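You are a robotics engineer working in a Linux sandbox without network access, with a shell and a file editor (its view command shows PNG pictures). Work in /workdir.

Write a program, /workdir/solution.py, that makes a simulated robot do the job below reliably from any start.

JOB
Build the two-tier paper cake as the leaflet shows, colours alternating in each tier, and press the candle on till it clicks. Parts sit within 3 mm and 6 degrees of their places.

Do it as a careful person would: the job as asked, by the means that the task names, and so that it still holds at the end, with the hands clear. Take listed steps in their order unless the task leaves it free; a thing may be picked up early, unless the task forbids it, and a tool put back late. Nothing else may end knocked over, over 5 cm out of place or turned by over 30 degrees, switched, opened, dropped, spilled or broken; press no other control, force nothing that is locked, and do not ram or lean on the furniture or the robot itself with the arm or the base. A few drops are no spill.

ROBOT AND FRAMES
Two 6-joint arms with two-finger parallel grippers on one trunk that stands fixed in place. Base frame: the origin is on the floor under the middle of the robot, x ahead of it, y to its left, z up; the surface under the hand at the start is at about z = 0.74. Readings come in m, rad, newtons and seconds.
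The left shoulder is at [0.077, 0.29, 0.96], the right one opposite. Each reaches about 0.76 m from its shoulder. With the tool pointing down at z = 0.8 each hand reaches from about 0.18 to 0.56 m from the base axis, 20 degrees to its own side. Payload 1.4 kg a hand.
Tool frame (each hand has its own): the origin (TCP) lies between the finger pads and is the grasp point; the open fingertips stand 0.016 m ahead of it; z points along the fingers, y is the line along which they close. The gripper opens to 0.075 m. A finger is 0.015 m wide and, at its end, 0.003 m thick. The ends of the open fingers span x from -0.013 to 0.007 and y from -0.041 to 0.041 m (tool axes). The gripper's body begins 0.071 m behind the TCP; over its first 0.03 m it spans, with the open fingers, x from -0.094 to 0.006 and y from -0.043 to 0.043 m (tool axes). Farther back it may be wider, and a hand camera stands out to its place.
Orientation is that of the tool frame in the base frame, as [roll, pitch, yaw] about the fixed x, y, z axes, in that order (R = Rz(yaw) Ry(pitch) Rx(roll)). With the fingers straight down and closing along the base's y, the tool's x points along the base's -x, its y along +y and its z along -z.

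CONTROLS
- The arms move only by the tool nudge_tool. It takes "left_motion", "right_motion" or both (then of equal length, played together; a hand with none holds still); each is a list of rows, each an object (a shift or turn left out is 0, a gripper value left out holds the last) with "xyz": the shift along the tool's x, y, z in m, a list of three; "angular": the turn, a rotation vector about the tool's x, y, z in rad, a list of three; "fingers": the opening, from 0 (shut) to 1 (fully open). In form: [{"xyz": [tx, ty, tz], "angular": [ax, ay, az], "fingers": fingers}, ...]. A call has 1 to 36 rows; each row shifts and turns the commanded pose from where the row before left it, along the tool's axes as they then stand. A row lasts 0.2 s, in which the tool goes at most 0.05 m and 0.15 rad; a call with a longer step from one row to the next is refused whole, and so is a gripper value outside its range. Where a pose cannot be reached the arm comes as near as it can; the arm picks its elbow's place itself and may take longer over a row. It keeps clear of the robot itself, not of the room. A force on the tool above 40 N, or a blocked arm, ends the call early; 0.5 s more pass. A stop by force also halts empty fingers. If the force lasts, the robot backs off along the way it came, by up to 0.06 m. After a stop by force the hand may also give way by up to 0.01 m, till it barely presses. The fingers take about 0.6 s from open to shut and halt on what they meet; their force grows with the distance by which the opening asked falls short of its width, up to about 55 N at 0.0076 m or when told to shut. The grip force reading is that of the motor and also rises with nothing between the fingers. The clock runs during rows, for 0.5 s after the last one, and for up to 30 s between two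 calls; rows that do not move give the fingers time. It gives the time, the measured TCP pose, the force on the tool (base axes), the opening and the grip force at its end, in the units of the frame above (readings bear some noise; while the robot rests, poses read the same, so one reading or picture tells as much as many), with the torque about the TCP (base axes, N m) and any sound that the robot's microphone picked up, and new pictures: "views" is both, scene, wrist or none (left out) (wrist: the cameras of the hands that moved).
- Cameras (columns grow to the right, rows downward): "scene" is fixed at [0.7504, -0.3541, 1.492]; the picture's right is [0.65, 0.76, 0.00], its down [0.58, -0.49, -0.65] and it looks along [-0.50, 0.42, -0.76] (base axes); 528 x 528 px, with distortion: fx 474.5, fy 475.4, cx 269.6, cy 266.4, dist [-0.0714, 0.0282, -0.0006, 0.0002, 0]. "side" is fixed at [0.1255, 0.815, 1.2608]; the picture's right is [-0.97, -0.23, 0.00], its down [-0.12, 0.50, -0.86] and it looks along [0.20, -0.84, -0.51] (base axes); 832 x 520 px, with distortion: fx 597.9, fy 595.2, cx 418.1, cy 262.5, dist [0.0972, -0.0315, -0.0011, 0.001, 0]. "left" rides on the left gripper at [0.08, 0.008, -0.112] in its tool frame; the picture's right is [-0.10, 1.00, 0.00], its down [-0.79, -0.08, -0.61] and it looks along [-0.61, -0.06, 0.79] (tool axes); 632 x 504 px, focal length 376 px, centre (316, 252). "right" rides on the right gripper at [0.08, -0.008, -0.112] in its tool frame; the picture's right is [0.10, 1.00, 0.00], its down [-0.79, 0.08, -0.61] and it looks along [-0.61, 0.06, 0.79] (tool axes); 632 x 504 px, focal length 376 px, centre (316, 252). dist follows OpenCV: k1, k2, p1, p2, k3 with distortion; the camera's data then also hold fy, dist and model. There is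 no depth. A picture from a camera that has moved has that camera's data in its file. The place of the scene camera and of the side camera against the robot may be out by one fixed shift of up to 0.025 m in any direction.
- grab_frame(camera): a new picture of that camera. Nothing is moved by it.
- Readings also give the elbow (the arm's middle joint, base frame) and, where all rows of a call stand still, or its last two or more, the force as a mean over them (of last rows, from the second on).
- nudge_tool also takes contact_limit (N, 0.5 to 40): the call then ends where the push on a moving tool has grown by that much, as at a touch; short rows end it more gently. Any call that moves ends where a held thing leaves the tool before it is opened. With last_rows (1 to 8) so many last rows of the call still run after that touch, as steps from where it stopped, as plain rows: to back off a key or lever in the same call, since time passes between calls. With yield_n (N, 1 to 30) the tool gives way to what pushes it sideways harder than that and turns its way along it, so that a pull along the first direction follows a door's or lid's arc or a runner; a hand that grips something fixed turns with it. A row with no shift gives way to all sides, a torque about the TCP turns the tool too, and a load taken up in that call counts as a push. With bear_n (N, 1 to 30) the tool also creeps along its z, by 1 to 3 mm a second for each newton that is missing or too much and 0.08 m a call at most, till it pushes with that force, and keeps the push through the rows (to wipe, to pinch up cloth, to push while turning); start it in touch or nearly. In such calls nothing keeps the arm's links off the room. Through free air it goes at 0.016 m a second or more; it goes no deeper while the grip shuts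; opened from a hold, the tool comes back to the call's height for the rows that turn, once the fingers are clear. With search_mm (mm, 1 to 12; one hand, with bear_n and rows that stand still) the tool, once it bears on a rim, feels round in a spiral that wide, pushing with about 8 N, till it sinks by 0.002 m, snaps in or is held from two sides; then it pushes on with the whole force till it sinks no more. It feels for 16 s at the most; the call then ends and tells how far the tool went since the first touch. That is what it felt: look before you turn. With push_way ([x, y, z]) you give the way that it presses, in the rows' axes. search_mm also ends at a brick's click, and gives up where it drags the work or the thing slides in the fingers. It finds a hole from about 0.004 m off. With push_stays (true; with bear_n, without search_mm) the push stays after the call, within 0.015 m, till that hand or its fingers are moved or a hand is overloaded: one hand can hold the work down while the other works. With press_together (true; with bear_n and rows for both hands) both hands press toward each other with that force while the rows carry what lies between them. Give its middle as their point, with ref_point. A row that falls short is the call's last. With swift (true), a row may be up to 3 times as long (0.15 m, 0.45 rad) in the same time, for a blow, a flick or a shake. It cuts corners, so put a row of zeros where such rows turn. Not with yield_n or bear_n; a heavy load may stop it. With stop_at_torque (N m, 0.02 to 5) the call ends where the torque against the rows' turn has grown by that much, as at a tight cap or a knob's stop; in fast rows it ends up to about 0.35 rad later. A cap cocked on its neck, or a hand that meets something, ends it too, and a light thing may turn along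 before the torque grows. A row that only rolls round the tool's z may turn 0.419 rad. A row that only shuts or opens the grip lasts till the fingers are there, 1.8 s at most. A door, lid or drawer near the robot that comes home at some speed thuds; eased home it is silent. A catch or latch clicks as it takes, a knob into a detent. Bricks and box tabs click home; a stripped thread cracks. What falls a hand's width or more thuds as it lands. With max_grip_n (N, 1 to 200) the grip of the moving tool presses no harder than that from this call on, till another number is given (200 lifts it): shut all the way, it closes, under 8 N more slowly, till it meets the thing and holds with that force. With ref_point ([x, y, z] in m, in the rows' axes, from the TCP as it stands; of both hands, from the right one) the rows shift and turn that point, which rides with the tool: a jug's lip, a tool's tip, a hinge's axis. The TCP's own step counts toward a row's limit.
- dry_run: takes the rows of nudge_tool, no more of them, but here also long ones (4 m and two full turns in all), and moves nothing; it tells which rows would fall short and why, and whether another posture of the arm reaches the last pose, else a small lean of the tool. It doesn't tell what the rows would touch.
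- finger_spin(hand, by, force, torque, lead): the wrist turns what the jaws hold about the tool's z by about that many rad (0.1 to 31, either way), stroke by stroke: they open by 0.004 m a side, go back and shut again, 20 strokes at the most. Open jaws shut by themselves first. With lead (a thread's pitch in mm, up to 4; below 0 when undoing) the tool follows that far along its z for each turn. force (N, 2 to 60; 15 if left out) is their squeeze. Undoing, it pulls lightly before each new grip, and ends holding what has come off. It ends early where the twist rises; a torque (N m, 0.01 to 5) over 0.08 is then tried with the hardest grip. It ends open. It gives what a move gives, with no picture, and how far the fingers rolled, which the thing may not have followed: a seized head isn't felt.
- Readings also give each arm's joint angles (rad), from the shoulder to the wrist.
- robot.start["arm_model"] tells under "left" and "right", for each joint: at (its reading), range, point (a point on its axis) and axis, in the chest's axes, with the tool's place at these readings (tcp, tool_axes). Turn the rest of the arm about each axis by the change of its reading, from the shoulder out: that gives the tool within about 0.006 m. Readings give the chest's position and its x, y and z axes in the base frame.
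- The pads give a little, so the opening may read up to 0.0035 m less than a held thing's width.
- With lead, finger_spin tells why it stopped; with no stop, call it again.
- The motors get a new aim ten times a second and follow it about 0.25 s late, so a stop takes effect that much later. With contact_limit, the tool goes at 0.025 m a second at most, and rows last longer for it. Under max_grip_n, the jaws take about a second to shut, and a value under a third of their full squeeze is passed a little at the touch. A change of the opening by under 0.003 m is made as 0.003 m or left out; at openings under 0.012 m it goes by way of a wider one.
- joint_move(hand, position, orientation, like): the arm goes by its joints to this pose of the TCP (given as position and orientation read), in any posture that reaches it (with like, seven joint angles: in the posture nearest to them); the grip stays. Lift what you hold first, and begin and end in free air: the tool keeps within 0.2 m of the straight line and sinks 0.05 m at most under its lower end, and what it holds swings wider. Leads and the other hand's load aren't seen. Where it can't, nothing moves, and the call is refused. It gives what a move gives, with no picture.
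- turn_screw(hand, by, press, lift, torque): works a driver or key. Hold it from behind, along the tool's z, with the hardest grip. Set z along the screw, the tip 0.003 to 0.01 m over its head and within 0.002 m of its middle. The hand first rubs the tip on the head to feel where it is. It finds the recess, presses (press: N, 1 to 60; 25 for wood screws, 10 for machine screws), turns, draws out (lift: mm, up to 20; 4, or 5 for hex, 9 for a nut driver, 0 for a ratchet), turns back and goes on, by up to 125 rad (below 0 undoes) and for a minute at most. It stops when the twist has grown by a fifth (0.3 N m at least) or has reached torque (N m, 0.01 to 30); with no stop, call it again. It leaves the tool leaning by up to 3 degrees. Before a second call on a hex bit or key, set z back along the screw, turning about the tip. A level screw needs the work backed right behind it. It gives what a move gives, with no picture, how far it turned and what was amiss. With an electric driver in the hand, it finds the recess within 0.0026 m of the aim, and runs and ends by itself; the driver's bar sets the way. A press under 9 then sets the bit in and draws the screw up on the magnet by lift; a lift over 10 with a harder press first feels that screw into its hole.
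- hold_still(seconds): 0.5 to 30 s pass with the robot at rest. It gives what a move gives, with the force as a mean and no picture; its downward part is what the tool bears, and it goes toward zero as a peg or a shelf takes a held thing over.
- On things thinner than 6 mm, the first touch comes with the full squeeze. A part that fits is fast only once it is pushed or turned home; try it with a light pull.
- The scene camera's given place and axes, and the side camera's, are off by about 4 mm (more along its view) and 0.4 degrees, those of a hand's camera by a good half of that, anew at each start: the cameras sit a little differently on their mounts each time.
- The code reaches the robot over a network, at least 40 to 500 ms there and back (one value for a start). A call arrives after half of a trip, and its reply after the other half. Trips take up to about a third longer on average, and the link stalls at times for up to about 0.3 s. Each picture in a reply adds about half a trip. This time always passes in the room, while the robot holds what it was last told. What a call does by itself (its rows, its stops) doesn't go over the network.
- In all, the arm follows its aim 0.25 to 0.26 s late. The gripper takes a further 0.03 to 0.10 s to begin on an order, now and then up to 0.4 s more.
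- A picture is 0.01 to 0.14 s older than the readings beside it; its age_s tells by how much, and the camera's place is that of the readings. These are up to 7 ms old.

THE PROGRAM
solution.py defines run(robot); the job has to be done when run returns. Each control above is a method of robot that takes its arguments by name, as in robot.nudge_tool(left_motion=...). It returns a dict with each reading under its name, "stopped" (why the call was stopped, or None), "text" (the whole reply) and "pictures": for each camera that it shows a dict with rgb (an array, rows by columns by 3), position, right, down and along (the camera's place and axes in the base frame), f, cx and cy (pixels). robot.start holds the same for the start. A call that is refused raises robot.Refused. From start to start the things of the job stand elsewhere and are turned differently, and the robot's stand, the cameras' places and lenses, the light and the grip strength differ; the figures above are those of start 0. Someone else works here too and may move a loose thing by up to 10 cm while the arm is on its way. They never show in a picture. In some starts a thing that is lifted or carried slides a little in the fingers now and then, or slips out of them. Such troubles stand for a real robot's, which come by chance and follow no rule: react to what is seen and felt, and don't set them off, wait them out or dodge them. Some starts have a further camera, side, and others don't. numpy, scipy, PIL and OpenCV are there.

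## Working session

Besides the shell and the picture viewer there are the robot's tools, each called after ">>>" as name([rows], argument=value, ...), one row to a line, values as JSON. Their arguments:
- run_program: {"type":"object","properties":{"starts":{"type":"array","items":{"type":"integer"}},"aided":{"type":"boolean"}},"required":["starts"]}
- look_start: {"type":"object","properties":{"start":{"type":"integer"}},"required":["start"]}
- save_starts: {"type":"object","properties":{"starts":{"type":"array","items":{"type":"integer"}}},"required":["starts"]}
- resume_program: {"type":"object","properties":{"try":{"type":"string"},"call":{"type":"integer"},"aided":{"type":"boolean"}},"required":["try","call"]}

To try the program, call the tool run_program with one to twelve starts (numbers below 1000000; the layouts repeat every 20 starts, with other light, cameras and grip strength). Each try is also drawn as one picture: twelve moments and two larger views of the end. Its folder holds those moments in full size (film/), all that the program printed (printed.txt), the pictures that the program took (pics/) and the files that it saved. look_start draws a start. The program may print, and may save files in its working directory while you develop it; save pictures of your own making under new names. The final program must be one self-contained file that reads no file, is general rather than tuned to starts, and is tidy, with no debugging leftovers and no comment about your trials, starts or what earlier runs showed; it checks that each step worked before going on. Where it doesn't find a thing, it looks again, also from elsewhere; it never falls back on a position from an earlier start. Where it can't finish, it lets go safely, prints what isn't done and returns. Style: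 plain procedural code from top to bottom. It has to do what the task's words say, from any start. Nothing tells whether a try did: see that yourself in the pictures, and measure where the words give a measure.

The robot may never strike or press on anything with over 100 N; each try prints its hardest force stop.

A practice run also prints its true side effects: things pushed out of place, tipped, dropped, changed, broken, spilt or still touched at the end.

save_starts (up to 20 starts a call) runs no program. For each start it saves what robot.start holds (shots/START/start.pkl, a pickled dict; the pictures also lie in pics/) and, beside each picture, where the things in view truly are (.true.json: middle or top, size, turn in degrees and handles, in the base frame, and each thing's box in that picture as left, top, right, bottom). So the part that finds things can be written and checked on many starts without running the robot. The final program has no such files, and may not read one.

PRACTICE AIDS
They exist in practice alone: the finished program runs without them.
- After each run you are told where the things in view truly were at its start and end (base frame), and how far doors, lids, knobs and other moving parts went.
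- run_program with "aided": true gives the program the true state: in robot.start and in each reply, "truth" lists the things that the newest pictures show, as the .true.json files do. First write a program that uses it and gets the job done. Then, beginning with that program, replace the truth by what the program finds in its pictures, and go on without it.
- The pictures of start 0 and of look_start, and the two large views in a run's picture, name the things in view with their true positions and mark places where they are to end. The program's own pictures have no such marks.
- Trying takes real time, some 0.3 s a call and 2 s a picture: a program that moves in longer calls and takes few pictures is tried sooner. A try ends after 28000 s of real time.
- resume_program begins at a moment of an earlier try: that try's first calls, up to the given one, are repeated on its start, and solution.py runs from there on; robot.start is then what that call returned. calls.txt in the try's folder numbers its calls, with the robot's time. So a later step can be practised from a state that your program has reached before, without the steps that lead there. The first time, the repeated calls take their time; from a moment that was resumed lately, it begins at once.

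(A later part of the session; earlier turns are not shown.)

```bash
cd /workdir && cat src/p5*.py
```

```text
# ---------------------------------------------------------------- moving

POINTING_DOWN = np.diag([-1.0, 1.0, -1.0])
PARKED = {"left": (250, 440, 960), "right": (250, -360, 960)}
FULL_GAP = 75.0
# The front edge (x, z) of the slab on which the arms stand, and of the box round it that the robot keeps out of.
SLAB, KEEP_OUT = np.array([160.0, 865.0]), np.array([145.0, 880.0])


def tool_pose(place, yaw=0.0, lean=0.0):
    """The fingers point down, leaning away from the camera's side."""
    return frame(place, rotation(yaw * UP) @ rotation((0, -lean, 0)) @ POINTING_DOWN)


def within_range(hand, joints):
    limits = state[hand]["range"]
    return np.clip(joints, limits[:, 0] + 0.04, limits[:, 1] - 0.04)


def anchor(hand):
    """Give the arm a known aim at the place where it stands."""
    arm, robot = state[hand], state["robot"]
    arm["command"] = chain(arm, within_range(hand, joints_now(hand)) + arm["lead"])[0]
    try:
        state["reply"] = robot.joint_move(
            hand=hand, position=(arm["command"][:3, 3] / 1000).tolist(),
            orientation=Rotation.from_matrix(arm["command"][:3, :3]).as_euler("xyz").tolist())
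    except robot.Refused:
        arm["command"] = read_pose(state["reply"], hand)


def rows_to(command, goal, reach=48.0, swing=0.145):
    """Rows of nudge_tool that lead from one aim to another."""
    step = inv(command) @ goal
    count = int(max(norm(step[:3, 3]) / reach, norm(rotation_vector(step)) / swing)) + 1
    poses = [between(command, goal, i / count) for i in range(count + 1)]
    steps = [inv(a) @ b for a, b in zip(poses, poses[1:])]
    return [{"xyz": (step[:3, 3] / 1000).tolist(), "angular": rotation_vector(step).tolist()} for step in steps]


def drive(hand, aims, gap=None, **options):
    """Play joint aims, a row for each. False if the call was cut short; an error if the held part is gone."""
    arm, rows, held = state[hand], [], held_by(hand)
    for joints in aims:
        goal = chain(arm, joints)[0]
        rows += rows_to(arm["command"], goal)
        arm["command"] = goal
    if gap is not None:
        rows[0]["fingers"] = min(gap / FULL_GAP, 1.0)
    for first in range(0, len(rows), 36):
        reply = state["reply"] = state["robot"].nudge_tool(**{hand + "_motion": rows[first:first + 36]}, **options)
        state["clicked"] |= "snap" in reply["text"] or "click" in reply["text"]
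        short = reply["stopped"] or "out of reach" in reply["text"]
        if short:
            anchor(hand)
        if held and gap_now(hand) < 0.6 * MODELS[held["kind"]]["width"]:
            raise RuntimeError(f"the {held['kind']} part slipped out of the fingers")
        if short:
            return False
    return True


def follow(hand, path, gap=None, free=True):
    """Lead the joints along a path, each aimed ahead by its friction, which moves in free air refine."""
    arm, aims, last = state[hand], [], joints_now(hand)
    for joints in path:
        way, last = np.clip((joints - last) / 0.001, -1, 1), joints
        aims.append(joints + arm["lead"] + friction_at(arm, joints) * way)
    done = drive(hand, aims + 2 * aims[-1:] + [last + arm["lead"]], gap)
    if done and free:
        lag = np.clip(last - joints_now(hand), -0.012, 0.012) * (abs(way) == 1)
        arm["lead"] = np.clip(arm["lead"] + 0.25 * lag, LEAD - 0.6 * FRICTION, LEAD + 0.6 * FRICTION)
        arm["friction"] = np.clip(arm["friction"] + 0.15 * lag * way, 0.6 * FRICTION, 1.4 * FRICTION)
    return done


def straight_path(hand, start, goal, step):
    count = int(max(norm(goal[:3, 3] - start[:3, 3]) / step, norm(rotation_vector(inv(start) @ goal)) / 0.08)) + 1
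    return [within_range(hand, joints_for(state[hand], between(start, goal, (i + 1) / count))[0]) for i in range(count)]


def glide(hand, goal, step=8.0, gap=None, free=True):
    return follow(hand, straight_path(hand, tool_now(hand), goal, step), gap, free)


def settle(hand, goal, point=NONE, level=0.6, upward=1.2):
    """Push the joints through their friction until a point of the tool is where goal has it."""
    arm, push = state[hand], np.zeros(6)
    for _ in range(7):
        joints = joints_now(hand)
        tool, twists = true_tool(arm, joints)
        miss = carried(goal, point) - carried(tool, point)
        turn = rotation_vector(goal @ inv(tool))
        error = within_range(hand, joints_for(arm, goal)[0]) - joints
        if abs(miss[2]) < upward and norm(turn) < 0.014 and norm(miss[:2]) < 2.5:
            if norm(miss[:2]) < level:
                return True
            slopes = (twists[:3] - skew(carried(tool, point)) @ twists[3:])[:2, 3:5]
            error = np.r_[0, 0, 0, np.linalg.solve(slopes.T @ slopes + 900 * np.eye(2), slopes.T @ miss[:2]), 0]
        error[abs(error) < 0.001] = 0
        again = push * error > 0
        push = np.where(again, push + np.sign(error) * np.maximum(abs(error), 0.15 * FRICTION),
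                        0.7 * friction_at(arm, joints) * np.sign(error))
        push = np.clip(push, -2.2 * FRICTION, 2.2 * FRICTION)
        rest = joints + arm["lead"] + error
        if not drive(hand, 3 * [rest + push] + [rest]):
            break
    return False


def press(hand, goal, point, forces):
    """Aim for goal and beyond, so that the soft joints push a point of the tool straight down with each force."""
    arm = state[hand]
    joints = within_range(hand, joints_for(arm, goal)[0])
    twists = true_tool(arm, joints)[1][:, :6]
    lifts = twists[2] - skew(carried(goal, point))[2] @ twists[3:]
    return drive(hand, [joints + arm["lead"] - lifts * force / STIFFNESS for force in forces])


def look(hand):
    return study(hand, state["robot"].grab_frame(camera=hand)["pictures"][hand])


def look_holding(hand):
    follow_held(look(hand), held_by(hand))


def set_fingers(hand, gap, **options):
    return drive(hand, 6 * [model_joints(state[hand], state[hand]["command"])[0]], gap, **options)


def held_by(hand):
    return next((part for part in state["parts"] if part["hand"] == hand), None)


def obstacles(hand, skip=None):
    """Upright cylinders round all that is in the way of a hand: x, y, top and radius."""
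    rows = [(0, 0, TRAY_HEIGHT - 6, 2000)] + [(*state[side]["points"][0, :2], 1020, 48) for side in HANDS]
    rows += [(*PARKED[side][:2], 1020, 90) for side in HANDS if hand not in (side, None)]
    for part in known_parts():
        if part is not skip and not part["hand"]:
            for x, radius, top in MODELS[part["kind"]]["bulk"]:
                rows.append((*carried(part["pose"], (x, 0, top)), radius))
    return np.array(rows)


def clearance(points, cylinders):
    """How far points stay from the cylinders and from the robot's own slab."""
    aside = norm(points[:, None, :2] - cylinders[:, :2], axis=2) - cylinders[:, 3]
    return min(np.maximum(aside, points[:, None, 2] - cylinders[:, 2]).min(), (points[:, ::2] - SLAB).max(1).min())


def passes(hand, path):
    """Ask the robot whether its arm would stay clear of its own body along a path of joints."""
    arm, rows, command, last = state[hand], [], state[hand]["command"], joints_now(hand)
    for joints in path:
        for step in np.linspace(last, joints, int(abs(joints - last).max() / 0.8) + 2)[1:]:
            goal = chain(arm, step)[0]
            rows += rows_to(command, goal, 1000, 3)
            command = goal
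        last = joints
    try:
        return "meet" not in state["robot"].dry_run(**{hand + "_motion": rows})["text"]
    except state["robot"].Refused:
        return False


def route(hand, goal, points, bulge):
    """Joints that lead up, across and down to goal, as low as all that stands between allows."""
    arm, start, cylinders = state[hand], tool_now(hand), obstacles(hand)
    for height in max(start[2, 3], goal[2, 3]) + np.arange(0, 200, 10):
        tops = [shifted(pose, (bulge * (pose[0, 3] < 320), 0, height - pose[2, 3])) for pose in (start, goal)]
        a, b = (within_range(hand, joints_for(arm, pose)[0]) for pose in tops)
        count = int(max(norm(tops[0] - tops[1]) / 24, abs(b - a).max() / 0.085)) + 2
        across = [a + (b - a) * share for share in (1 - np.cos(np.linspace(0, np.pi, count + 1)[1:])) / 2]
        if all(clearance(carried(true_tool(arm, joints)[0], points), cylinders) > 16 for joints in across):
            break
    corners = [shifted(pose, (height - pose[2, 3]) * UP) for pose in (start, goal)]
    legs = [(start, corners[0]), (corners[0], tops[0]), (tops[1], corners[1]), (corners[1], goal)]
    paths = [straight_path(hand, *leg, 15) if norm(leg[0] - leg[1]) > 1 else [] for leg in legs]
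    return paths[0] + paths[1] + across + paths[2] + paths[3]


def travel(hand, goal, gap=None):
    """Go to goal over all obstacles, swinging wide where the robot's own body is in the way."""
    held, points = held_by(hand), gripper_points(gap or gap_now(hand))
    if held:
        points = np.vstack([points, carried(held["pose"], MODELS[held["kind"]]["edges"][::2, :3])])
    for bulge in (0, 40, 90):
        path = route(hand, goal, points, bulge)
        inner = [joints for joints in path[3:-2] if chain(state[hand], joints)[0][0, 3] < 320]
        if not inner or passes(hand, path[3:-2:len(path) // 20 + 1]):
            break
    return follow(hand, path, gap)


def park(hand):
    travel(hand, tool_pose(PARKED[hand]))


def nearer_hand(place):
    return "left" if place[1] > -20 else "right"


def use(hand):
    """Take the other hand out of the way."""
    if state["working"] not in (hand, None):
        park(state["working"])
    state["working"] = hand
```

```bash
cd /workdir && cat src/p6*.py && cat src/p2*.py
```

```text
# ---------------------------------------------------------------- choosing grasps

LEANS = DEGREE * np.array([-33, -26, -18, -9, 0, 9, 18, 26, 33, 39, 45])
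SPINS = DEGREE * np.arange(0, 360, 15)
OPEN_BY = 16.0
# Balls round the hand, as the robot keeps them from its slab: place in the tool frame and radius.
HAND_BALLS = np.array([(0, 0, -25, 48), (-30, 0, -100, 85)])


def grasp_of(model, spin, lean):
    """The tool in the frame of a part, its pads on the upright cylinder by which that is held."""
    turn = tool_pose(NONE, spin, lean)[:3, :3]
    pad, tips = turn @ (0.5, 0, 9), np.array([(6.8, 0, 15.8), (-5.8, 0, 15.8)]) @ turn[2]
    return frame(model["grip"] - (pad[0], pad[1], tips.min()), turn)


def hover_of(tool, rise):
    """The tool drawn back to where its camera sees what lies at the grasp."""
    return shifted(tool, np.r_[-min(rise, 50) * tool[:2, 2], rise])


def grasp_costs(hand, part, pose, rise):
    """For each lean and spin, how awkward it is to hold the part at pose and by rise above it."""
    arm, model = state[hand], MODELS[part["kind"]]
    costs = np.full((len(LEANS), len(SPINS)), np.inf)
    if norm((carried(pose, model["grip"]) - arm["points"][0])[:2]) > 700:
        return costs
    points, cylinders = gripper_points(model["width"] + OPEN_BY), obstacles(hand, part)
    cylinders = cylinders[norm(cylinders[:, :2] - pose[:2, 3], axis=1) - cylinders[:, 3] < 260]
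    for row, column in np.ndindex(costs.shape):
        tool = pose @ grasp_of(model, SPINS[column], LEANS[row])
        high, short = joints_for(arm, shifted(tool, rise * UP))
        if short > 0 or high[2] < 0.56 or joint_room(arm, high) < 0.07:
            continue
        low = joints_for(arm, tool)[0]
        room, clear = min(joint_room(arm, high), joint_room(arm, low)), clearance(carried(tool, points), cylinders)
        if room > 0.07 and clear > 4:
            balls = carried(tool, HAND_BALLS[:, :3])[:, ::2]
            from_slab = (norm(np.maximum(balls - KEEP_OUT, 0), axis=1) - HAND_BALLS[:, 3]).min()
            blind = carried(tool, arm["mount"][:3, 3])[0] < SLAB[0]
            tight = np.maximum([1 - room / 0.35, 1 - (high[2] - 0.56) / 0.4, 2 - clear / 5,
                                1 - from_slab / 15, (low[2] - 2.35) / 0.2], 0)
            costs[row, column] = (LEANS[row] / 0.6) ** 2 + tight @ tight + 0.02 * abs(high[5]) + 0.4 * blind
    return costs


def turned(part, pose, steps):
    """The pose turned about the part's grip by so many spins."""
    grip = MODELS[part["kind"]]["grip"]
    return pose @ frame(grip, steps * SPINS[1] * UP) @ frame(-grip)


def best_way(hand, part, there, goal, here, seat=None):
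    """The cheapest single grasp, given its costs there at the part and here at goal. A round part may turn."""
    turns = range(len(SPINS) if MODELS[part["kind"]]["round"] else 1)
    costs = np.array([there + np.roll(here, -steps, 1) for steps in turns])
    steps, row, column = np.unravel_index(costs.argmin(), costs.shape)
    goal = turned(part, goal, steps)
    return {"cost": costs.min() + 0.3 * (hand != state["working"]), "hand": hand, "part": part, "seat": seat,
            "source": part["pose"], "goal": goal, "spin": SPINS[column],
            "grasp": grasp_of(MODELS[part["kind"]], SPINS[column], LEANS[row]),
            "ends": [(part["pose"], there, row, column), (goal, here, row, (column + steps) % len(SPINS))]}


def cheapest(ways):
    return min(ways, key=lambda way: way["cost"])


def allowed(way):
    """Ask the robot about both ends of a carry that lie near it, and strike out a grasp that it refuses."""
    hand = way["hand"]
    for pose, costs, row, column in way["ends"]:
        tool = pose @ way["grasp"]
        if tool[0, 3] < 330:
            use(hand)
            poses = [shifted(start, (110 * (start[0, 3] < 330), 0, 60)) for start in (tool_now(hand), tool)]
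            poses += [shifted(tool, shift) for shift in ((-4, 0, 70), (-6, 0, 35), (-6, 0, -4))]
            if not passes(hand, [within_range(hand, joints_for(state[hand], pose)[0]) for pose in poses]):
                costs[max(row - 1, 0):row + 2, (column + np.arange(-1, 2)) % len(SPINS)] += 0.3
                costs[row, column] = np.inf
                return False
    return True


def free_spots(part):
    """A few places on the tray, handy for both arms, with room for the part whichever way it is turned."""
    model, cylinders, tray = MODELS[part["kind"]], obstacles(None, part)[1:], state["tray"]
    radius = norm(model["edges"][:, :2] - model["middle"][:2], axis=1).max()
    shoulders = np.array([state[hand]["points"][0, :2] for hand in HANDS])
    spots = [np.array([x, y, TRAY_HEIGHT]) for x in range(260, 660, 10) for y in range(-350, 480, 10)
             if cv2.pointPolygonTest(tray, (x, y), True) > radius + 2]
    chosen = []
    for spot in sorted(spots, key=lambda place: abs(norm(place[:2] - shoulders, axis=1) - 370).max()):
        if clearance(spot[None], cylinders) > radius + 6 and all(norm(spot - other) > 70 for other in chosen):
            chosen.append(spot)
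    return chosen[:3]


def stopovers(part):
    """Poses in which the part could stand for a while, each with the costs of the grasps there."""
    model = MODELS[part["kind"]]
    rests = [frame(spot, (heading(part["pose"]) + spin) * UP) @ frame((-model["middle"][0], 0, model.get("stub", 0)))
             for spot in free_spots(part) for spin in SPINS[::24 if model["round"] else 3]]
    return [(rest, {hand: grasp_costs(hand, part, rest, 50) for hand in HANDS}) for rest in rests]


def askew(part):
    """Whether a part may not stand level on the tray's floor: it has fallen, or it is off the tray."""
    return part["fell"] or cv2.pointPolygonTest(state["tray"], middle_of(part)[:2], True) < 0


def relay(part, there, rest, costs, goal, here):
    """The best way to set a part down at rest, counting what it costs to take it on from there."""
    way = cheapest(best_way(hand, part, there[hand], rest, costs[hand]) for hand in HANDS)
    onward = cheapest(best_way(hand, part, costs[hand], goal, here[hand]) for hand in HANDS)
    return {**way, "cost": way["cost"] + onward["cost"] + 2}


def way_in_place(part, higher=0.0):
    """A grasp, if there is one, on a part that is only to be slid or turned where it stands."""
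    pose = part["pose"]
    costs = {hand: grasp_costs(hand, part, shifted(pose, higher * UP), 50) + part["failed"][hand] for hand in HANDS}
    for _ in range(30):
        way = cheapest(best_way(hand, part, costs[hand], pose, costs[hand], part["seat"]) for hand in HANDS)
        way["grasp"] = shifted(way["grasp"], higher * UP)
        if way["cost"] < np.inf and allowed(way):
            return way
    return None


def way_out(part):
    """A short carry, by the very edge of the fingers, for a part whose grip is too near the slab for more."""
    spin = -heading(part["pose"])
    grasp = shifted(grasp_of(MODELS[part["kind"]], spin, -26 * DEGREE), 7 * rotation(spin * UP)[:, 0])
    return {"hand": nearer_hand(middle_of(part)), "part": part, "seat": None, "source": part["pose"],
            "goal": part["pose"], "spin": spin, "grasp": grasp}


def plan(parts, seats):
    """The next carry of one of these like parts: to a seat or, if it needs a better grasp first, to a free spot."""
    kind, stops = parts[0]["kind"], {}
    model, goals = MODELS[kind], [seat_pose(kind, seat) for seat in seats]
    there = [{hand: grasp_costs(hand, part, part["pose"], 50) + part["failed"][hand] for hand in HANDS}
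             for part in parts]
    here = [{hand: grasp_costs(hand, parts[0], goal @ frame((model["aside"] / 2, 0, 0)), model["rise"])
             for hand in HANDS} for goal in goals]
    for _ in range(150):
        direct = [[cheapest(best_way(hand, part, costs[hand], goal, here[j][hand], seats[j]) for hand in HANDS)
                   for j, goal in enumerate(goals)] for part, costs in zip(parts, there)]
        table = np.array([[min(way["cost"], 12) for way in row] for row in direct])
        pairs = list(zip(*linear_sum_assignment(table)))
        ways = [{**direct[i][j], "cost": direct[i][j]["cost"] + 4 * askew(parts[i])} for i, j in pairs]
        if cheapest(ways)["cost"] > 3.5:
            for i, j in pairs:
                stops[i] = stops.get(i) or stopovers(parts[i])
                ways += [relay(parts[i], there[i], rest, costs, goals[j], here[j]) for rest, costs in stops[i]]
        way = cheapest(ways)
        if way["cost"] == np.inf:
            break
        if allowed(way):
            return way
    return next((way_out(part) for part in parts if carried(part["pose"], model["grip"])[0] < SLAB[0] + 30), None)


# ---------------------------------------------------------------- models of the parts

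# log(R/G), log(B/G) and log(G) against the tray's teal, then the spread of each
COLOURS = {
    "any": (0.00, 0.00, 0.00, 9.0, 9.0, 9.0),
    "teal": (0.00, 0.00, -0.10, 0.06, 0.06, 0.6),
    "gold": (0.45, -0.77, -0.35, 0.10, 0.14, 0.8),
    "paper": (0.23, -0.05, 0.05, 0.09, 0.11, 0.6),
    "tube": (0.23, -0.08, -0.30, 0.10, 0.14, 0.7),
    "wood": (0.40, -0.35, -0.40, 0.13, 0.18, 0.8),
    "blue": (-0.25, 0.37, -0.65, 0.16, 0.11, 0.8),
    "wax": (-0.03, 0.22, -0.45, 0.22, 0.13, 0.8),
    "flame": (0.70, -1.10, -0.45, 0.14, 0.30, 0.8),
    "finger": (0.22, -0.05, -1.60, 0.16, 0.16, 0.6),
    "pink": (0.61, 0.13, -0.25, 0.12, 0.07, 0.7),
    "pink rose": (1.30, 0.28, -1.60, 0.30, 0.16, 0.8),
    "brown": (0.55, -0.20, -0.95, 0.09, 0.08, 0.6),
    "brown rose": (0.30, -0.18, -0.40, 0.10, 0.09, 0.7),
    "yellow": (0.37, -0.90, -0.05, 0.08, 0.16, 0.65),
    "yellow rose": (0.85, -0.69, -0.90, 0.18, 0.20, 0.7),
    "white": (0.24, -0.03, 0.05, 0.07, 0.06, 0.6),
    "white rose": (0.76, 0.20, -0.90, 0.18, 0.10, 0.7),
}
COLOUR_TABLE = np.array(list(COLOURS.values()), np.float32)
COLOUR = {name: index for index, name in enumerate(COLOURS)}


def line(a, b, count, inward, facing, colour):
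    """Outline samples: point, tangent, way into the coloured face, face normal, colour."""
    a, b = np.array(a, float), np.array(b, float)
    return [np.r_[a + (i + 0.5) / count * (b - a), (b - a) / norm(b - a), inward, facing, COLOUR[colour]]
            for i in range(count)]


def spokes(count, half=np.pi):
    angles = ((np.arange(count) + 0.5) / count * 2 - 1) * half
    return np.c_[np.cos(angles), np.sin(angles), np.zeros(count)]


def circle(radius, z, count, inward, facing, colour, x=0.0, half=np.pi):
    """As line; inward is (radial, upward) and facing is radial."""
    return [np.r_[radius * out + (x, 0, z), skew(UP) @ out, inward[0] * out + inward[1] * UP,
                  facing * out, COLOUR[colour]] for out in spokes(count, half)]


def patch(radii, z, count, colour, x=0.0, half=np.pi, sign=1):
    """Samples of a level face: point and colour; a negative colour must be absent there."""
    return [np.r_[radius * out + (x, 0, z), sign * COLOUR[colour]]
            for radius in radii for out in spokes(count, half)]


def prism(corners, low, high):
    """A convex solid as planes: outward normal and offset."""
    corners = np.array(corners, float)[:, :2]
    sides = np.roll(corners, -1, 0) - corners
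    normals = np.c_[sides[:, 1], -sides[:, 0]] / norm(sides, axis=1)[:, None]
    walls = np.c_[normals, np.zeros(len(corners)), (normals * corners).sum(1)]
    return np.vstack([walls, (0, 0, 1, high), (0, 0, -1, -low)])


def cylinder(radius, low, high, x=0.0, count=12):
    return prism(radius * spokes(count) + (x, 0, 0), low, high)


def wedge_model(colour, tip, corner, radius, height, rose_x):
    rose, rose_top = colour + " rose", height + 13.7
    bend = ((radius - corner[0]) ** 2 + corner[1] ** 2) / (2 * (radius - corner[0]))
    half, count = np.arcsin(corner[1] / bend), round(radius / 4.3)
    edges = circle(bend, height, count, (-1, 0), 0, colour, radius - bend, half)
    edges += line((tip[0], -tip[1], height), (*tip, height), 3, (1, 0, 0), NONE, colour)
    edges += circle(9.3, height, 16, (0, 1), 1, rose, rose_x)
    faces = patch([3], rose_top, 4, rose, rose_x) + patch([6.5], rose_top, 8, rose, rose_x)
    faces += patch([radius + 5], height, 5, colour, half=0.35, sign=-1)
    for side in (-1, 1):
        a, b = np.array([tip[0], side * tip[1], 0]), np.array([corner[0], side * corner[1], 0])
        out = side * skew(UP) @ (b - a) / norm(b - a)
        top = height * UP
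        edges += line(a + top, b + top, count, -out, NONE, colour) + line(a, b, count, UP, out, "any")
        for foot in (a, b):
            edges += line(foot, foot + top, 6, (0.6 * radius, 0, 0) - foot, NONE, "any")
        for share in np.linspace(0.1, 0.92, 8):
            point = a + share * (b - a) + top
            faces += [np.r_[point - 3.5 * out, COLOUR[colour]], np.r_[point + 4 * out, -COLOUR[colour]]]
    outline = np.vstack([(*tip, 0), (tip[0], -tip[1], 0),
                         bend * spokes(5, half * 1.25) + (radius - bend, 0, 0)])
    return {"edges": np.array(edges), "faces": np.array(faces), "round": False,
            "posts": [(rose_x, 9.3, height + 2, rose_top - 2, 3, rose)],
            "solids": [prism(outline, 0, height), cylinder(9, height, rose_top, rose_x)],
            "bulk": np.array([(rose_x, 9, rose_top), (0.67 * radius, 1.15 * corner[1], height - 4),
                              (0.33 * radius, 18, height - 4)]),
            "middle": np.array([(tip[0] + radius) / 2, 0, height / 2]), "size": radius * 0.53,
            "grip": np.array([rose_x, 0, height + 2.5]), "width": 18.0, "height": height,
            "aside": 2 + radius / 10, "rise": 60.0}


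def plate_model(radius, floor, rim, hub, hub_top):
    inner, outer, rim_top = rim
    count = round(radius * 1.25)
    edges = circle(radius, 0, count, (0, 1), 1, "any")
    edges += circle(outer, rim_top, count, (-1, 0), 0, "paper") + circle(inner, rim_top, count, (1, 0), 0, "paper")
    edges += circle(inner, floor, count, (-1, 0), -1, "gold")
    edges += circle(hub, hub_top, 20, (-1, 0), 0, "paper") + circle(hub, floor, 20, (1, 0), 1, "gold")
    faces = patch([inner * 0.6, inner - 7], floor, 20, "gold") + patch([hub - 3.5], hub_top, 6, "paper")
    faces += patch([radius + 8], 0, 20, "gold", sign=-1)
    return {"edges": np.array(edges), "faces": np.array(faces), "round": True,
            "posts": [(0, hub, floor, hub_top, 10, "tube")],
            "solids": [cylinder(hub, floor, hub_top), cylinder(radius - 0.5, 0, floor - 0.5, count=24)],
            "bulk": np.array([(0, radius, rim_top), (0, hub, hub_top)]),
            "middle": np.array([0, 0, floor]), "size": radius, "floor": floor, "rim": rim_top, "hub": hub_top}


def drum_model():
    model = plate_model(96.6, 12.1, (86.7, 90.4, 18.9), 12.5, 52.3)
    model["posts"] += [(0, 4, 52.3, 103, 12, "wood"), (0, 4, 104, 113, 6, "wood")]
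    model["solids"].append(cylinder(4, 52.3, 118))
    return {**model, "bulk": np.vstack([model["bulk"], (0, 4, 118)])}


def board_model():
    model = plate_model(56.2, 3.0, (52.4, 55.8, 8.9), 10.55, 50.6)
    model["edges"] = np.vstack([model["edges"], circle(4.4, 50.6, 12, (1, 0), 0, "paper")])
    return {**model, "grip": np.array([0, 0, 32.0]), "width": 21.1, "aside": 0.0, "rise": 78.0, "hover": 14.0,
            "stub": 8.0}


def candle_model():
    edges = circle(11, 0, 20, (0, 1), 1, "any") + circle(11, 3.85, 20, (-1, 0), -1, "gold")
    edges += circle(7.4, 3.85, 16, (0, 1), 1, "blue") + circle(7.4, 45.1, 16, (-1, 0), 0, "blue")
    edges += circle(7.5, 15, 14, (0, -1), 1, "blue") + circle(7.5, 37.5, 14, (0, 1), 1, "blue")
    faces = sum((patch([4], z, 4, "wax") for z in (10, 18, 26, 34)), []) + patch([4], 41, 6, "blue")
    faces += patch([1], 58, 3, "flame") + patch([14], 4, 8, "blue", sign=-1)
    return {"edges": np.array(edges), "faces": np.array(faces), "round": True,
            "posts": [(0, 7.4, 3.85, 45.1, 16, "wax"), (0, 4.1, 53, 58, 3, "flame")],
            "solids": [cylinder(7.4, 3.85, 45.1), cylinder(4, 45.1, 67), cylinder(11, 0, 3.85)],
            "bulk": np.array([(0, 11, 67)]),
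            "middle": np.array([0, 0, 25.0]), "size": 14.0, "grip": np.array([0, 0, 7.0]), "width": 14.8,
            "aside": 0.0, "rise": 42.0, "hover": 28.0}


def finger_model(side):
    inward = np.array([0, -side, 0])
    edges = line((6.8, side * 2.7, 15.8), (6.8, side * 7.5, -11.2), 12, inward, NONE, "finger")
    edges += line((6.8, side * 7.5, -11.2), (6.8, side * 19, -38.7), 11, inward, NONE, "finger")
    edges += line((6.8, 0, 15.8), (6.8, side * 2.7, 15.8), 2, -UP, NONE, "finger")
    edges += line((6.8, 0, 15.8), (-5.8, 0, 15.8), 5, -inward, NONE, "finger")
    edges += line((-5.8, 0, 15.8), (-40.1, side * 1.5, -24.2), 16, -inward, NONE, "finger")
    return {"edges": np.array(edges), "posts": [], "middle": NONE}


def gripper_solids(gap):
    """The fingers and the body of the gripper, in the tool frame."""
    solids = [np.array([(1, 0, 0, 7), (-1, 0, 0, 94), (0, 1, 0, 48), (0, -1, 0, 48), (0, 0, 1, -58), (0, 0, -1, 200)])]
    for side in (-1, 1):
        for thick, slope, low, high in ((5.6, 0.18, -11.5, 16), (2.8, 0.42, -60, -11.5)):
            planes = np.array([(1, 0, 0, 7), (-1, 0, 0.95, 22), (0, 0, 1, high), (0, 0, -1, -low),
                               (0, -side, 0, -gap / 2), (0, side, slope, gap / 2 + thick)])
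            solids.append(planes / norm(planes[:, :3], axis=1)[:, None])
    return solids


def gripper_points(gap):
    """Points all over the fingers, the gripper's body and the camera, in the tool frame."""
    points = [(x, y, z) for x in np.linspace(-94, 7, 11) for y in np.linspace(-48, 48, 11) for z in (-71, -105)]
    points += [(x, y, z) for x in np.linspace(15, 110, 10) for y in np.linspace(-32, 32, 7)
               for z in (-112 + 0.7 * max(min(x, 95) - 70, 0), -135)]
    for z in np.linspace(16, -68, 11):
        thick = max(5.6 - 0.18 * z, 2.8 - 0.42 * z)
        points += [(x, side * (gap / 2 + y), z) for x in np.linspace(0.95 * z - 22, 7, int(3 + (16 - z) / 9))
                   for y in (0, thick / 2, thick) for side in (-1, 1)]
    return np.array(points)


MODELS = {"drum": drum_model(), "board": board_model(), "candle": candle_model(),
          "finger+": finger_model(1), "finger-": finger_model(-1)}
LARGE, SMALL = ("pink", "brown"), ("yellow", "white")
MODELS.update({name: wedge_model(name, (12.2, 5.07), (78.55, 32.59), 85, 39.7, 68.9) for name in LARGE})
MODELS.update({name: wedge_model(name, (11.6, 6.06), (45.27, 25.47), 52, 31.7, 36.3) for name in SMALL})
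KIT = ["drum"] + 4 * ["pink"] + 4 * ["brown"] + ["board"] + 3 * ["yellow"] + 3 * ["white"] + ["candle"]
```

```bash
cd /workdir && cat src/p7*.py
```

```text
# ---------------------------------------------------------------- the cake

SEATS = {"pink": (0, 90, 180, 270), "brown": (45, 135, 225, 315), "board": (0,),
         "yellow": (30, 150, 270), "white": (90, 210, 330), "candle": (0,)}
DOWEL_TOP = 117.5
NEAT = 0.6


def only(kind):
    return state["parts"][KIT.index(kind)]


def seated(kinds=SEATS):
    return [part for part in state["parts"] if part["kind"] in kinds and part["seat"] is not None]


def cake():
    return [only("drum")] + seated()


def base_of(kind):
    return only("drum" if kind in LARGE + ("board",) else "board")


def phase_of(tier, seat=None):
    """How a tier is turned, going by the wedges beside a seat or else by all of its wedges."""
    mates = [part for part in seated(tier) if part["seat"] != seat]
    beside = [part for part in mates if seat is not None and abs(wrapped((part["seat"] - seat) * DEGREE)) < 1.1]
    if not mates:
        return state["phase"] if tier == LARGE else phase_of(LARGE)
    spans = [carried(part["pose"], 1.2 * MODELS[part["kind"]]["middle"]) - base_of(tier[0])["pose"][:3, 3]
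             for part in beside or mates]
    angles = [np.arctan2(span[1], span[0]) - part["seat"] * DEGREE for span, part in zip(spans, beside or mates)]
    return np.angle(np.exp(1j * np.array(angles)).sum())


def seat_pose(kind, seat, whole_tier=False):
    """Where a part belongs."""
    base = base_of(kind)
    model = MODELS[base["kind"]]
    if MODELS[kind]["round"]:
        height = carried(base["pose"], model["hub"] * UP)[2]
        return frame(np.r_[carried(only("drum")["pose"], DOWEL_TOP * UP)[:2], height])
    tier, outward = (LARGE, 0.9) if kind in LARGE else (SMALL, -0.2)
    angle = phase_of(tier, None if whole_tier else seat) + seat * DEGREE
    return frame(carried(base["pose"], model["floor"] * UP), angle * UP) @ frame((outward, 0, 0))


def offset_of(part, goal):
    """How far a part's middle lies from where goal has it, in the axes of goal, and how far it is turned."""
    model, pose = MODELS[part["kind"]], inv(goal) @ pose_of(part)
    turn = tilt(pose) if model["round"] else norm(rotation_vector(pose))
    return carried(pose, model["middle"]) - model["middle"], turn


def shake_cake(shift):
    """Allow that a touch has shifted the drum with all that is on it, and turned the board."""
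    loosen_level(cake(), shift, shift / 100)
    if seated(SMALL):
        loosen_level(seated(("board",) + SMALL), 0.1 * shift, shift / 25)


def shake_tier(kind):
    """Allow that a wedge of this kind has pushed the others of its tier."""
    shake_cake(0.5)
    for mate in seated(LARGE if kind in LARGE else SMALL):
        loosen_level([mate], 0.6, 0.01)


def floor_height(kind):
    """How high a part of this kind stands when it is on the cake."""
    drum, board = MODELS["drum"], MODELS["board"]
    above_board = board["floor"] if kind in SMALL else board["hub"] if kind == "candle" else 0
    return TRAY_HEIGHT + (drum["floor"] if kind in LARGE else drum["hub"] + above_board)


def attach(hand, part, pose):
    """Note that the fingers have closed on a part that had this pose in the tool frame."""
    model = MODELS[part["kind"]]
    part.update(hand=hand, seat=None, looks=None)
    put(part, shifted(pose, (0, -carried(pose, model["grip"] + 6 * UP)[1], 0)))
    loosen([part], pads_of(part), (0.5, 0.25, 0.5, 0.008, 0.008, 0.02))


def detach(part, height):
    """Note that a part has been let go, to stand level at this height."""
    pose, middle = pose_of(part), MODELS[part["kind"]]["middle"]
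    part.update(hand=None, fell=False)
    put(part, frame(np.r_[carried(pose, middle)[:2], height + middle[2]], heading(pose) * UP) @ frame(-middle))
    loosen_level([part], 1.0, 0.03, *((3, 0.08) if "stub" in MODELS[part["kind"]] else ()))
    if part["kind"] in ("board", "candle") and part["seat"] is not None:
        tie_to_dowel(part)


def tie_to_dowel(part):
    """A part that is threaded on the dowel shares the drum's axis."""
    drum = only("drum")
    put(part, frame(np.r_[drum["pose"][:2, 3], floor_height(part["kind"])]))
    link = np.eye(SIZE)
    link[part["columns"], drum["columns"]] = adjoint(inv(centre_of(part)) @ centre_of(drum))
    state["spread"] = link @ state["spread"] @ link.T
    loosen_level([part], 0.25, 0)


# ---------------------------------------------------------------- finding

MIDDLE = [(410, 80), (540, 80), (260, 80)]
SURVEY = [(330, 270), (470, 270), (330, -150), (470, -150), (220, -120), (220, 300), (600, -120), (600, 270),
          (280, 450), (450, 450), (280, -310), (450, -310)]


def look_at(place, distance=350.0, hand=None, twist=0.0, best_lean=-0.1):
    """Look down on a place of the table, with the nearer hand if none is named."""
    hand = hand or nearer_hand(place)
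    arm, target, stands = state[hand], np.r_[place[:2], TRAY_HEIGHT], []
    out = target - arm["points"][0]
    for lean in np.arange(-0.5, 0.8, 0.1):
        tool = tool_pose(NONE, 0.6 * np.arctan2(out[1], out[0]) + twist, lean)
        tool = shifted(tool, target - carried(tool, arm["mount"][:3, 3] + distance * np.array([-0.34, 0, 0.94])))
        too_near = max(250 - tool[0, 3], 0)
        tool[0, 3] += too_near
        joints = joints_for(arm, tool)[0]
        if joints[2] > 0.56 and joint_room(arm, joints) > 0.06:
            stands.append((abs(lean - best_lean) + too_near / 100, tool))
    if not stands:
        return None
    use(hand)
    travel(hand, min(stands, key=lambda stand: stand[0])[1], None if held_by(hand) else FULL_GAP)
    return look(hand)


def link_arms():
    """Show the drum to each hand from two sides: it has no look-alike, so it ties their views together."""
    drum = only("drum")
    for hand in HANDS[::-1]:
        views = 0
        for place, twist in zip(MIDDLE + SURVEY, 8 * [0.4, -0.4]):
            look_at(place if drum["doubt"] else middle_of(drum), 330, hand, twist)
            views += (drum["match"] or 0) > GOOD_MATCH
            if views == 2:
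                break
        else:
            return False
    state["linked"] = True
    return True


def recentre():
    """Pictures fix only how things lie to one another: shift all so that the hands are, on average, as read."""
    shift = np.zeros(3)
    for arm in (state[hand] for hand in HANDS):
        joints = model_joints(arm, tool_pose((380, arm["points"][0, 1] / 2, 800)))[0]
        shift[:2] += (chain(arm, joints)[0] - true_tool(arm, joints)[0])[:2, 3] / 2
    for hand in HANDS:
        state[hand]["errors"][STAND][:3] += shift
    for part in known_parts():
        part["pose"] = shifted(part["pose"], shift)
    state["tray"] += shift[:2]


def search(parts):
    """Look from one place after another until all of these parts are found, or one that has fallen."""
    def found():
        return not any(part["doubt"] for part in parts) or any(part["fell"] and not part["doubt"] for part in parts)

    last_seen = [middle_of(part) for part in parts if part["doubt"] and part["pose"] is not None]
    for distance, twist in ((350, 0), (270, 0.5), (300, -0.5)):
        for place in last_seen + MIDDLE[:1] + SURVEY + MIDDLE:
            if found():
                return
            look_at(place, distance, twist=twist)


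# ---------------------------------------------------------------- handling

def let_go(hand, height):
    """Open the fingers, rise, and see where the part stands."""
    part = held_by(hand)
    detach(part, height)
    set_fingers(hand, MODELS[part["kind"]]["width"] + 14)
    glide(hand, shifted(tool_now(hand), (65 if part["kind"] == "candle" else 45) * UP), 10)
    look(hand)


def clear_of_slab(part, pose):
    """The pose, drawn out from under the robot's slab."""
    nearest = carried(pose, MODELS[part["kind"]]["edges"][:, :3])[:, 0].min()
    return shifted(pose, (max(SLAB[0] + 17 - nearest, 0), 0, 0))


def close_on(way):
    """Close the fingers on a part's grip and give its pose in the tool frame. None if it has moved or is missed."""
    hand, part, grasp = way["hand"], way["part"], way["grasp"]
    model = MODELS[part["kind"]]
    just_above = model["bulk"][:, 2].max() - model["grip"][2] + 6
    use(hand)
    travel(hand, hover_of(part["pose"] @ grasp, max(50, just_above + 15)), model["width"] + OPEN_BY)
    loosen_level([part], 1.5, 0.03, *((5, 0.08) if askew(part) else ()))
    for step, height in enumerate((just_above, 0, None)):
        look(hand)
        shift, turn = offset_of(part, way["source"])
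        if part["doubt"] or (step == 0 and part["match"] is None) or norm(shift) > 12 or turn > 0.25:
            return None
        if height is not None:
            glide(hand, shifted(part["pose"] @ grasp, height * UP), 6)
    settle(hand, part["pose"] @ grasp, NONE, 1.2, 1.3)
    pose = inv(tool_now(hand)) @ part["pose"]
    if norm((pose @ grasp)[:3, 3]) > 4.5:
        return None
    set_fingers(hand, 0, max_grip_n=10)
    if abs(gap_now(hand) - model["width"]) > 3.5:
        loosen_level([part], 4, 0.1)
        return None
    return pose


def pick_up(way):
    """Grip a part and lift it. False if that did not work."""
    hand, part, pose = way["hand"], way["part"], close_on(way)
    if pose is None:
        return False
    attach(hand, part, pose)
    look_holding(hand)
    place = pose_of(part)
    drawn = clear_of_slab(part, place)
    if norm(drawn - place) > 1:
        bring(hand, shifted(place, 9 * UP), 3)
        bring(hand, shifted(drawn, 11 * UP), 4)
    bring(hand, shifted(drawn, 20 * UP), 6)
    return True


def back_off(way):
    """Let go and rise with no part set in place, and count it against that grasp."""
    hand, part = way["hand"], way["part"]
    if part["hand"]:
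        detach(part, TRAY_HEIGHT)
        part.update(doubt=True, fell=True)
    set_fingers(hand, MODELS[part["kind"]]["width"] + OPEN_BY)
    glide(hand, shifted(tool_now(hand), 50 * UP), 10)
    look(hand)
    part["failed"][hand] += 0.5 * (1 + np.cos(SPINS - way["spin"]))


def tool_for(part, pose):
    """The tool's pose that gives the held part this pose, and the point of the tool at the part's foot."""
    return pose @ inv(part["pose"]), carried(part["pose"], MODELS[part["kind"]]["middle"] * (1, 1, 0))


def bring(hand, pose, step=8.0, free=True):
    glide(hand, tool_for(held_by(hand), pose)[0], step, free=free)


def hold_at(hand, pose, level, upward):
    return settle(hand, *tool_for(held_by(hand), pose), level, upward)


def set_down(hand, rest):
    """Stand the held part at a free place."""
    rest = clear_of_slab(held_by(hand), rest)
    travel(hand, tool_for(held_by(hand), shifted(rest, 60 * UP))[0])
    look_holding(hand)
    bring(hand, shifted(rest, 10 * UP))
    look(hand)
    bring(hand, shifted(rest, -UP), 3, False)
    let_go(hand, rest[2, 3])


def approach(hand, goal):
    """Carry the held part to a place over the cake. False if the cake is not where it was."""
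    travel(hand, tool_for(held_by(hand), goal)[0])
    before = middle_of(only("drum"))
    shake_cake(1.0)
    look_holding(hand)
    return not only("drum")["doubt"] and norm(middle_of(only("drum")) - before) < 15


def outer_rise(part, goal):
    """How far the outer end of a wedge is above where goal has it."""
    return carried(inv(goal) @ pose_of(part), MODELS[part["kind"]]["middle"] * (2, 1, 0))[2]


def seat_wedge(way):
    """Lower a wedge beside its seat, slide it in toward the hub over the rim, and set it down."""
    hand, part, kind = way["hand"], way["part"], way["part"]["kind"]
    model, base = MODELS[kind], MODELS[base_of(kind)["kind"]]
    over_rim = base["rim"] - base["floor"] + 5

    def goal(outward, upward):
        return seat_pose(kind, way["seat"]) @ frame((outward, 0, upward))

    if not approach(hand, goal(model["aside"], model["rise"])):
        return False
    for inward, slack in ((0.8, 2.2), (1.4, 2.2), (2.2, 3), (3.2, 3)):
        bring(hand, goal(model["aside"], model["height"] + 6), 6, False)
        look_holding(hand)
        hold_at(hand, goal(model["aside"], model["height"] + 6), 1.5, 3)
        bring(hand, goal(model["aside"] - 2, over_rim + 7), 6)
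        bring(hand, goal(-inward, over_rim), 2.5, False)
        shake_cake(0.5)
        look(hand)
        hold_at(hand, goal(-inward, over_rim), 0.8, 2)
        bring(hand, goal(-inward, -1.5), 3, False)
        shake_tier(kind)
        look(hand)
        if outer_rise(part, goal(0, 0)) < slack:
            if norm(offset_of(part, goal(0, 0))[0][:2]) > 0.9:
                hold_at(hand, goal(0, 0), 0.5, 2)
                shake_cake(1.0)
            part["seat"] = way["seat"]
            let_go(hand, floor_height(kind))
            return True
    bring(hand, goal(model["aside"], model["rise"]), 5, False)
    return False


def trim(way):
    """Take a seated wedge by its rose and slide it to its place."""
    hand, part, pose = way["hand"], way["part"], close_on(way)
    if pose is None:
        back_off(way)
        return
    attach(hand, part, pose)
    look_holding(hand)
    hold_at(hand, seat_pose(part["kind"], way["seat"], True), 0.4, 2)
    shake_tier(part["kind"])
    part["seat"] = way["seat"]
    let_go(hand, floor_height(part["kind"]))


def thread(way):
    """Bring the hole of the held part over the dowel and lower it until the dowel is in."""
    hand, part = way["hand"], way["part"]

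    def goal(height, aside=NONE):
        tip = carried(only("drum")["pose"], DOWEL_TOP * UP)
        return frame(tip + height * UP + aside, heading(way["goal"]) * UP)

    if not approach(hand, goal(MODELS[part["kind"]]["hover"])):
        return None
    for aside in np.vstack([NONE, NONE, 1.5 * spokes(4), 2.8 * spokes(7)]):
        bring(hand, goal(3, aside), 4)
        for _ in range(3):
            look_holding(hand)
            if norm((inv(goal(3, aside)) @ pose_of(part))[:2, 3]) < 0.5:
                break
            hold_at(hand, goal(3, aside), 0.4, 1.5)
        bring(hand, goal(-9, aside), 2, False)
        shake_cake(0.3)
        look_holding(hand)
        if offset_of(part, goal(0))[0][2] < -2.5:
            return goal
    bring(hand, goal(20), 4)
    return None


def seat_board(way):
    """Thread the board on the dowel and let it down onto the lower tier."""
    hand, part = way["hand"], way["part"]
    goal = thread(way)
    if goal is None:
        return False
    for depth, slack in ((1, 3), (6, 3), (14, 5)):
        bring(hand, goal(MODELS["drum"]["hub"] - DOWEL_TOP - depth), 4, False)
        shake_cake(1.0)
        look_holding(hand)
        if pose_of(part)[2, 3] < floor_height("board") + slack:
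            part["seat"] = 0
            let_go(hand, floor_height("board"))
            return True
    bring(hand, goal(20), 4, False)
    return False


def seat_candle(way):
    """Set the candle on the dowel and press harder step by step until it clicks."""
    hand, part = way["hand"], way["part"]
    goal = thread(way)
    if goal is None:
        return False
    set_fingers(hand, 0, max_grip_n=200)
    tool, foot = tool_for(part, goal(floor_height("candle") - TRAY_HEIGHT - DOWEL_TOP))
    for force in range(4, 40, 4):
        if state["clicked"] or not press(hand, tool, foot, [force - 2] + 4 * [force]):
            break
    press(hand, tool, foot, np.linspace(force, 0, 6))
    look_holding(hand)
    if not state["clicked"] and pose_of(part)[2, 3] > floor_height("candle") + 1.5:
        bring(hand, goal(20), 4, False)
        return False
    part["seat"] = 0
    let_go(hand, floor_height("candle"))
    return True


def carry(way):
    """Do one planned carry; a part that finds no seat goes back to where it came from."""
    hand, part = way["hand"], way["part"]
    try:
        if part["seat"] is not None:
            trim(way)
        elif not pick_up(way):
            back_off(way)
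        elif way["seat"] is None:
            set_down(hand, way["goal"])
        elif not {"board": seat_board, "candle": seat_candle}.get(part["kind"], seat_wedge)(way):
            set_down(hand, way["source"])
    except state["robot"].Refused:
        anchor(hand)
        if part["hand"]:
            set_down(hand, way["source"])
        raise
    except RuntimeError as slip:
        print(slip)
        back_off(way)


def twist_of_tiers():
    """How far the upper tier has to turn to stand to the lower one as in the leaflet."""
    return wrapped(phase_of(LARGE) - phase_of(SMALL))


def turn_board(higher):
    """Take the board by the top of its tube, above the wedges, and turn the upper tier right."""
    board = only("board")
    way = way_in_place(board, higher)
    if way is None:
        return
    if close_on(way) is not None:
        turn = board["pose"] @ frame(NONE, twist_of_tiers() * UP) @ inv(board["pose"])
        glide(way["hand"], turn @ tool_now(way["hand"]), free=False)
        for part in seated(SMALL):
            part["pose"] = turn @ part["pose"]
    shake_cake(1.5)
    back_off(way)


def misfit(part):
    """How badly a part sits on the cake: 1 is the limit, and under NEAT it is left alone."""
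    shift, turn = offset_of(part, seat_pose(part["kind"], part["seat"], True))
    return max(norm(shift) / 2.8, turn / (5.5 * DEGREE)) + part["doubt"]


def on_cake(part):
    return norm((middle_of(part) - middle_of(only("drum")))[:2]) < MODELS["drum"]["size"]


def worst_of(tier, limit):
    """Look over a tier, from several sides if need be. Give the wedge that sits worst, if that is beyond limit."""
    for twist, lean in ((0.4, -0.1), (-0.4, 0.35), (0.8, 0.35), (-0.8, 0.1)):
        for part in seated(tier):
            loosen_level([part], 0.7, 0.015)
        look_at(middle_of(only("drum")), 290, twist=twist, best_lean=lean)
        worst = max(seated(tier), key=misfit)
        if misfit(worst) < limit:
            return None
        if twist < 0 and not worst["doubt"]:
            break
    return worst


def inspect(tier, limit):
    """Slide the wedges of a tier right. One that stays amiss gives up its seat, to be set anew."""
    for _ in range(5):
        part = worst_of(tier, limit)
        if part is None or part["fixes"] >= (4 if misfit(part) > 1 else 2):
            return
        part["fixes"] += 1
        way = None if part["doubt"] or part["fixes"] > 2 else way_in_place(part)
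        if way:
            carry(way)
        elif misfit(part) > 1:
            part.update(seat=None, fell=part["doubt"])
        if part["seat"] is None:
            return


def next_kind():
    return next((kind for kind in SEATS if len(seated([kind])) < len(SEATS[kind])), None)


def build():
    """Seat the parts in the leaflet's order. Give the reason if that can't go on."""
    if not link_arms():
        return "the drum was not found"
    recentre()
    search(state["parts"])
    state["phase"] = np.angle(sum(np.exp(4j * heading(part["pose"])) for part in known_parts()
                                  if part["kind"] in LARGE)) / 4
    setbacks = turns = 0
    for _ in range(50):
        kind = next_kind()
        if kind is None:
            return None
        if kind == "candle" and abs(twist_of_tiers()) > 2.5 * DEGREE and turns < 3:
            turn_board(7 + 3 * turns)
            inspect(SMALL, NEAT)
            turns += 1
            continue
        parts = [part for part in state["parts"] if part["kind"] == kind and part["seat"] is None]
        seats = [seat for seat in SEATS[kind] if seat not in [part["seat"] for part in seated([kind])]]
        recentre()
        search([only("drum")])
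        search(parts)
        parts = [part for part in parts if not part["doubt"]]
        if not parts or only("drum")["doubt"]:
            return f"the {'drum' if parts else kind + ' part'} was not found"
        way = plan([part for part in parts if part["fell"] or on_cake(part)] or parts, seats)
        if way is None:
            setbacks += 1
            if setbacks > 3:
                return f"no hand can carry the {kind} part"
            for part in parts:
                part.update(doubt=True, failed=dict.fromkeys(HANDS, 0.0))
            continue
        carry(way)
        tier = SMALL if seated(["board"]) else LARGE
        if next_kind() != kind and kind != "board":
            inspect(tier, NEAT)
        elif any(misfit(part) > 1 for part in seated(tier)):
            inspect(tier, 1)
    return "too many carries failed"


def run(robot):
    state.update(robot=robot, working=None, linked=False, clicked=False)
    start_filter(robot.start)
    for hand in HANDS:
        study(hand, robot.start["pictures"][hand])
    try:
        for hand in HANDS:
            anchor(hand)
            park(hand)
        trouble = build()
        use(None)
    except robot.Refused as refusal:
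        trouble = f"a move was refused: {refusal}"
    missing = [part["kind"] for part in state["parts"][1:] if part["seat"] is None]
    crooked = [part["kind"] for part in seated() if misfit(part) > 1 and not part["doubt"]]
    if trouble:
        print(f"Not done, as {trouble}. Not on the cake: {', '.join(missing)}.")
    elif crooked:
        print(f"The cake is built, but these parts may not sit right: {', '.join(crooked)}.")
    else:
        print("The cake is built and the candle is on.")
```

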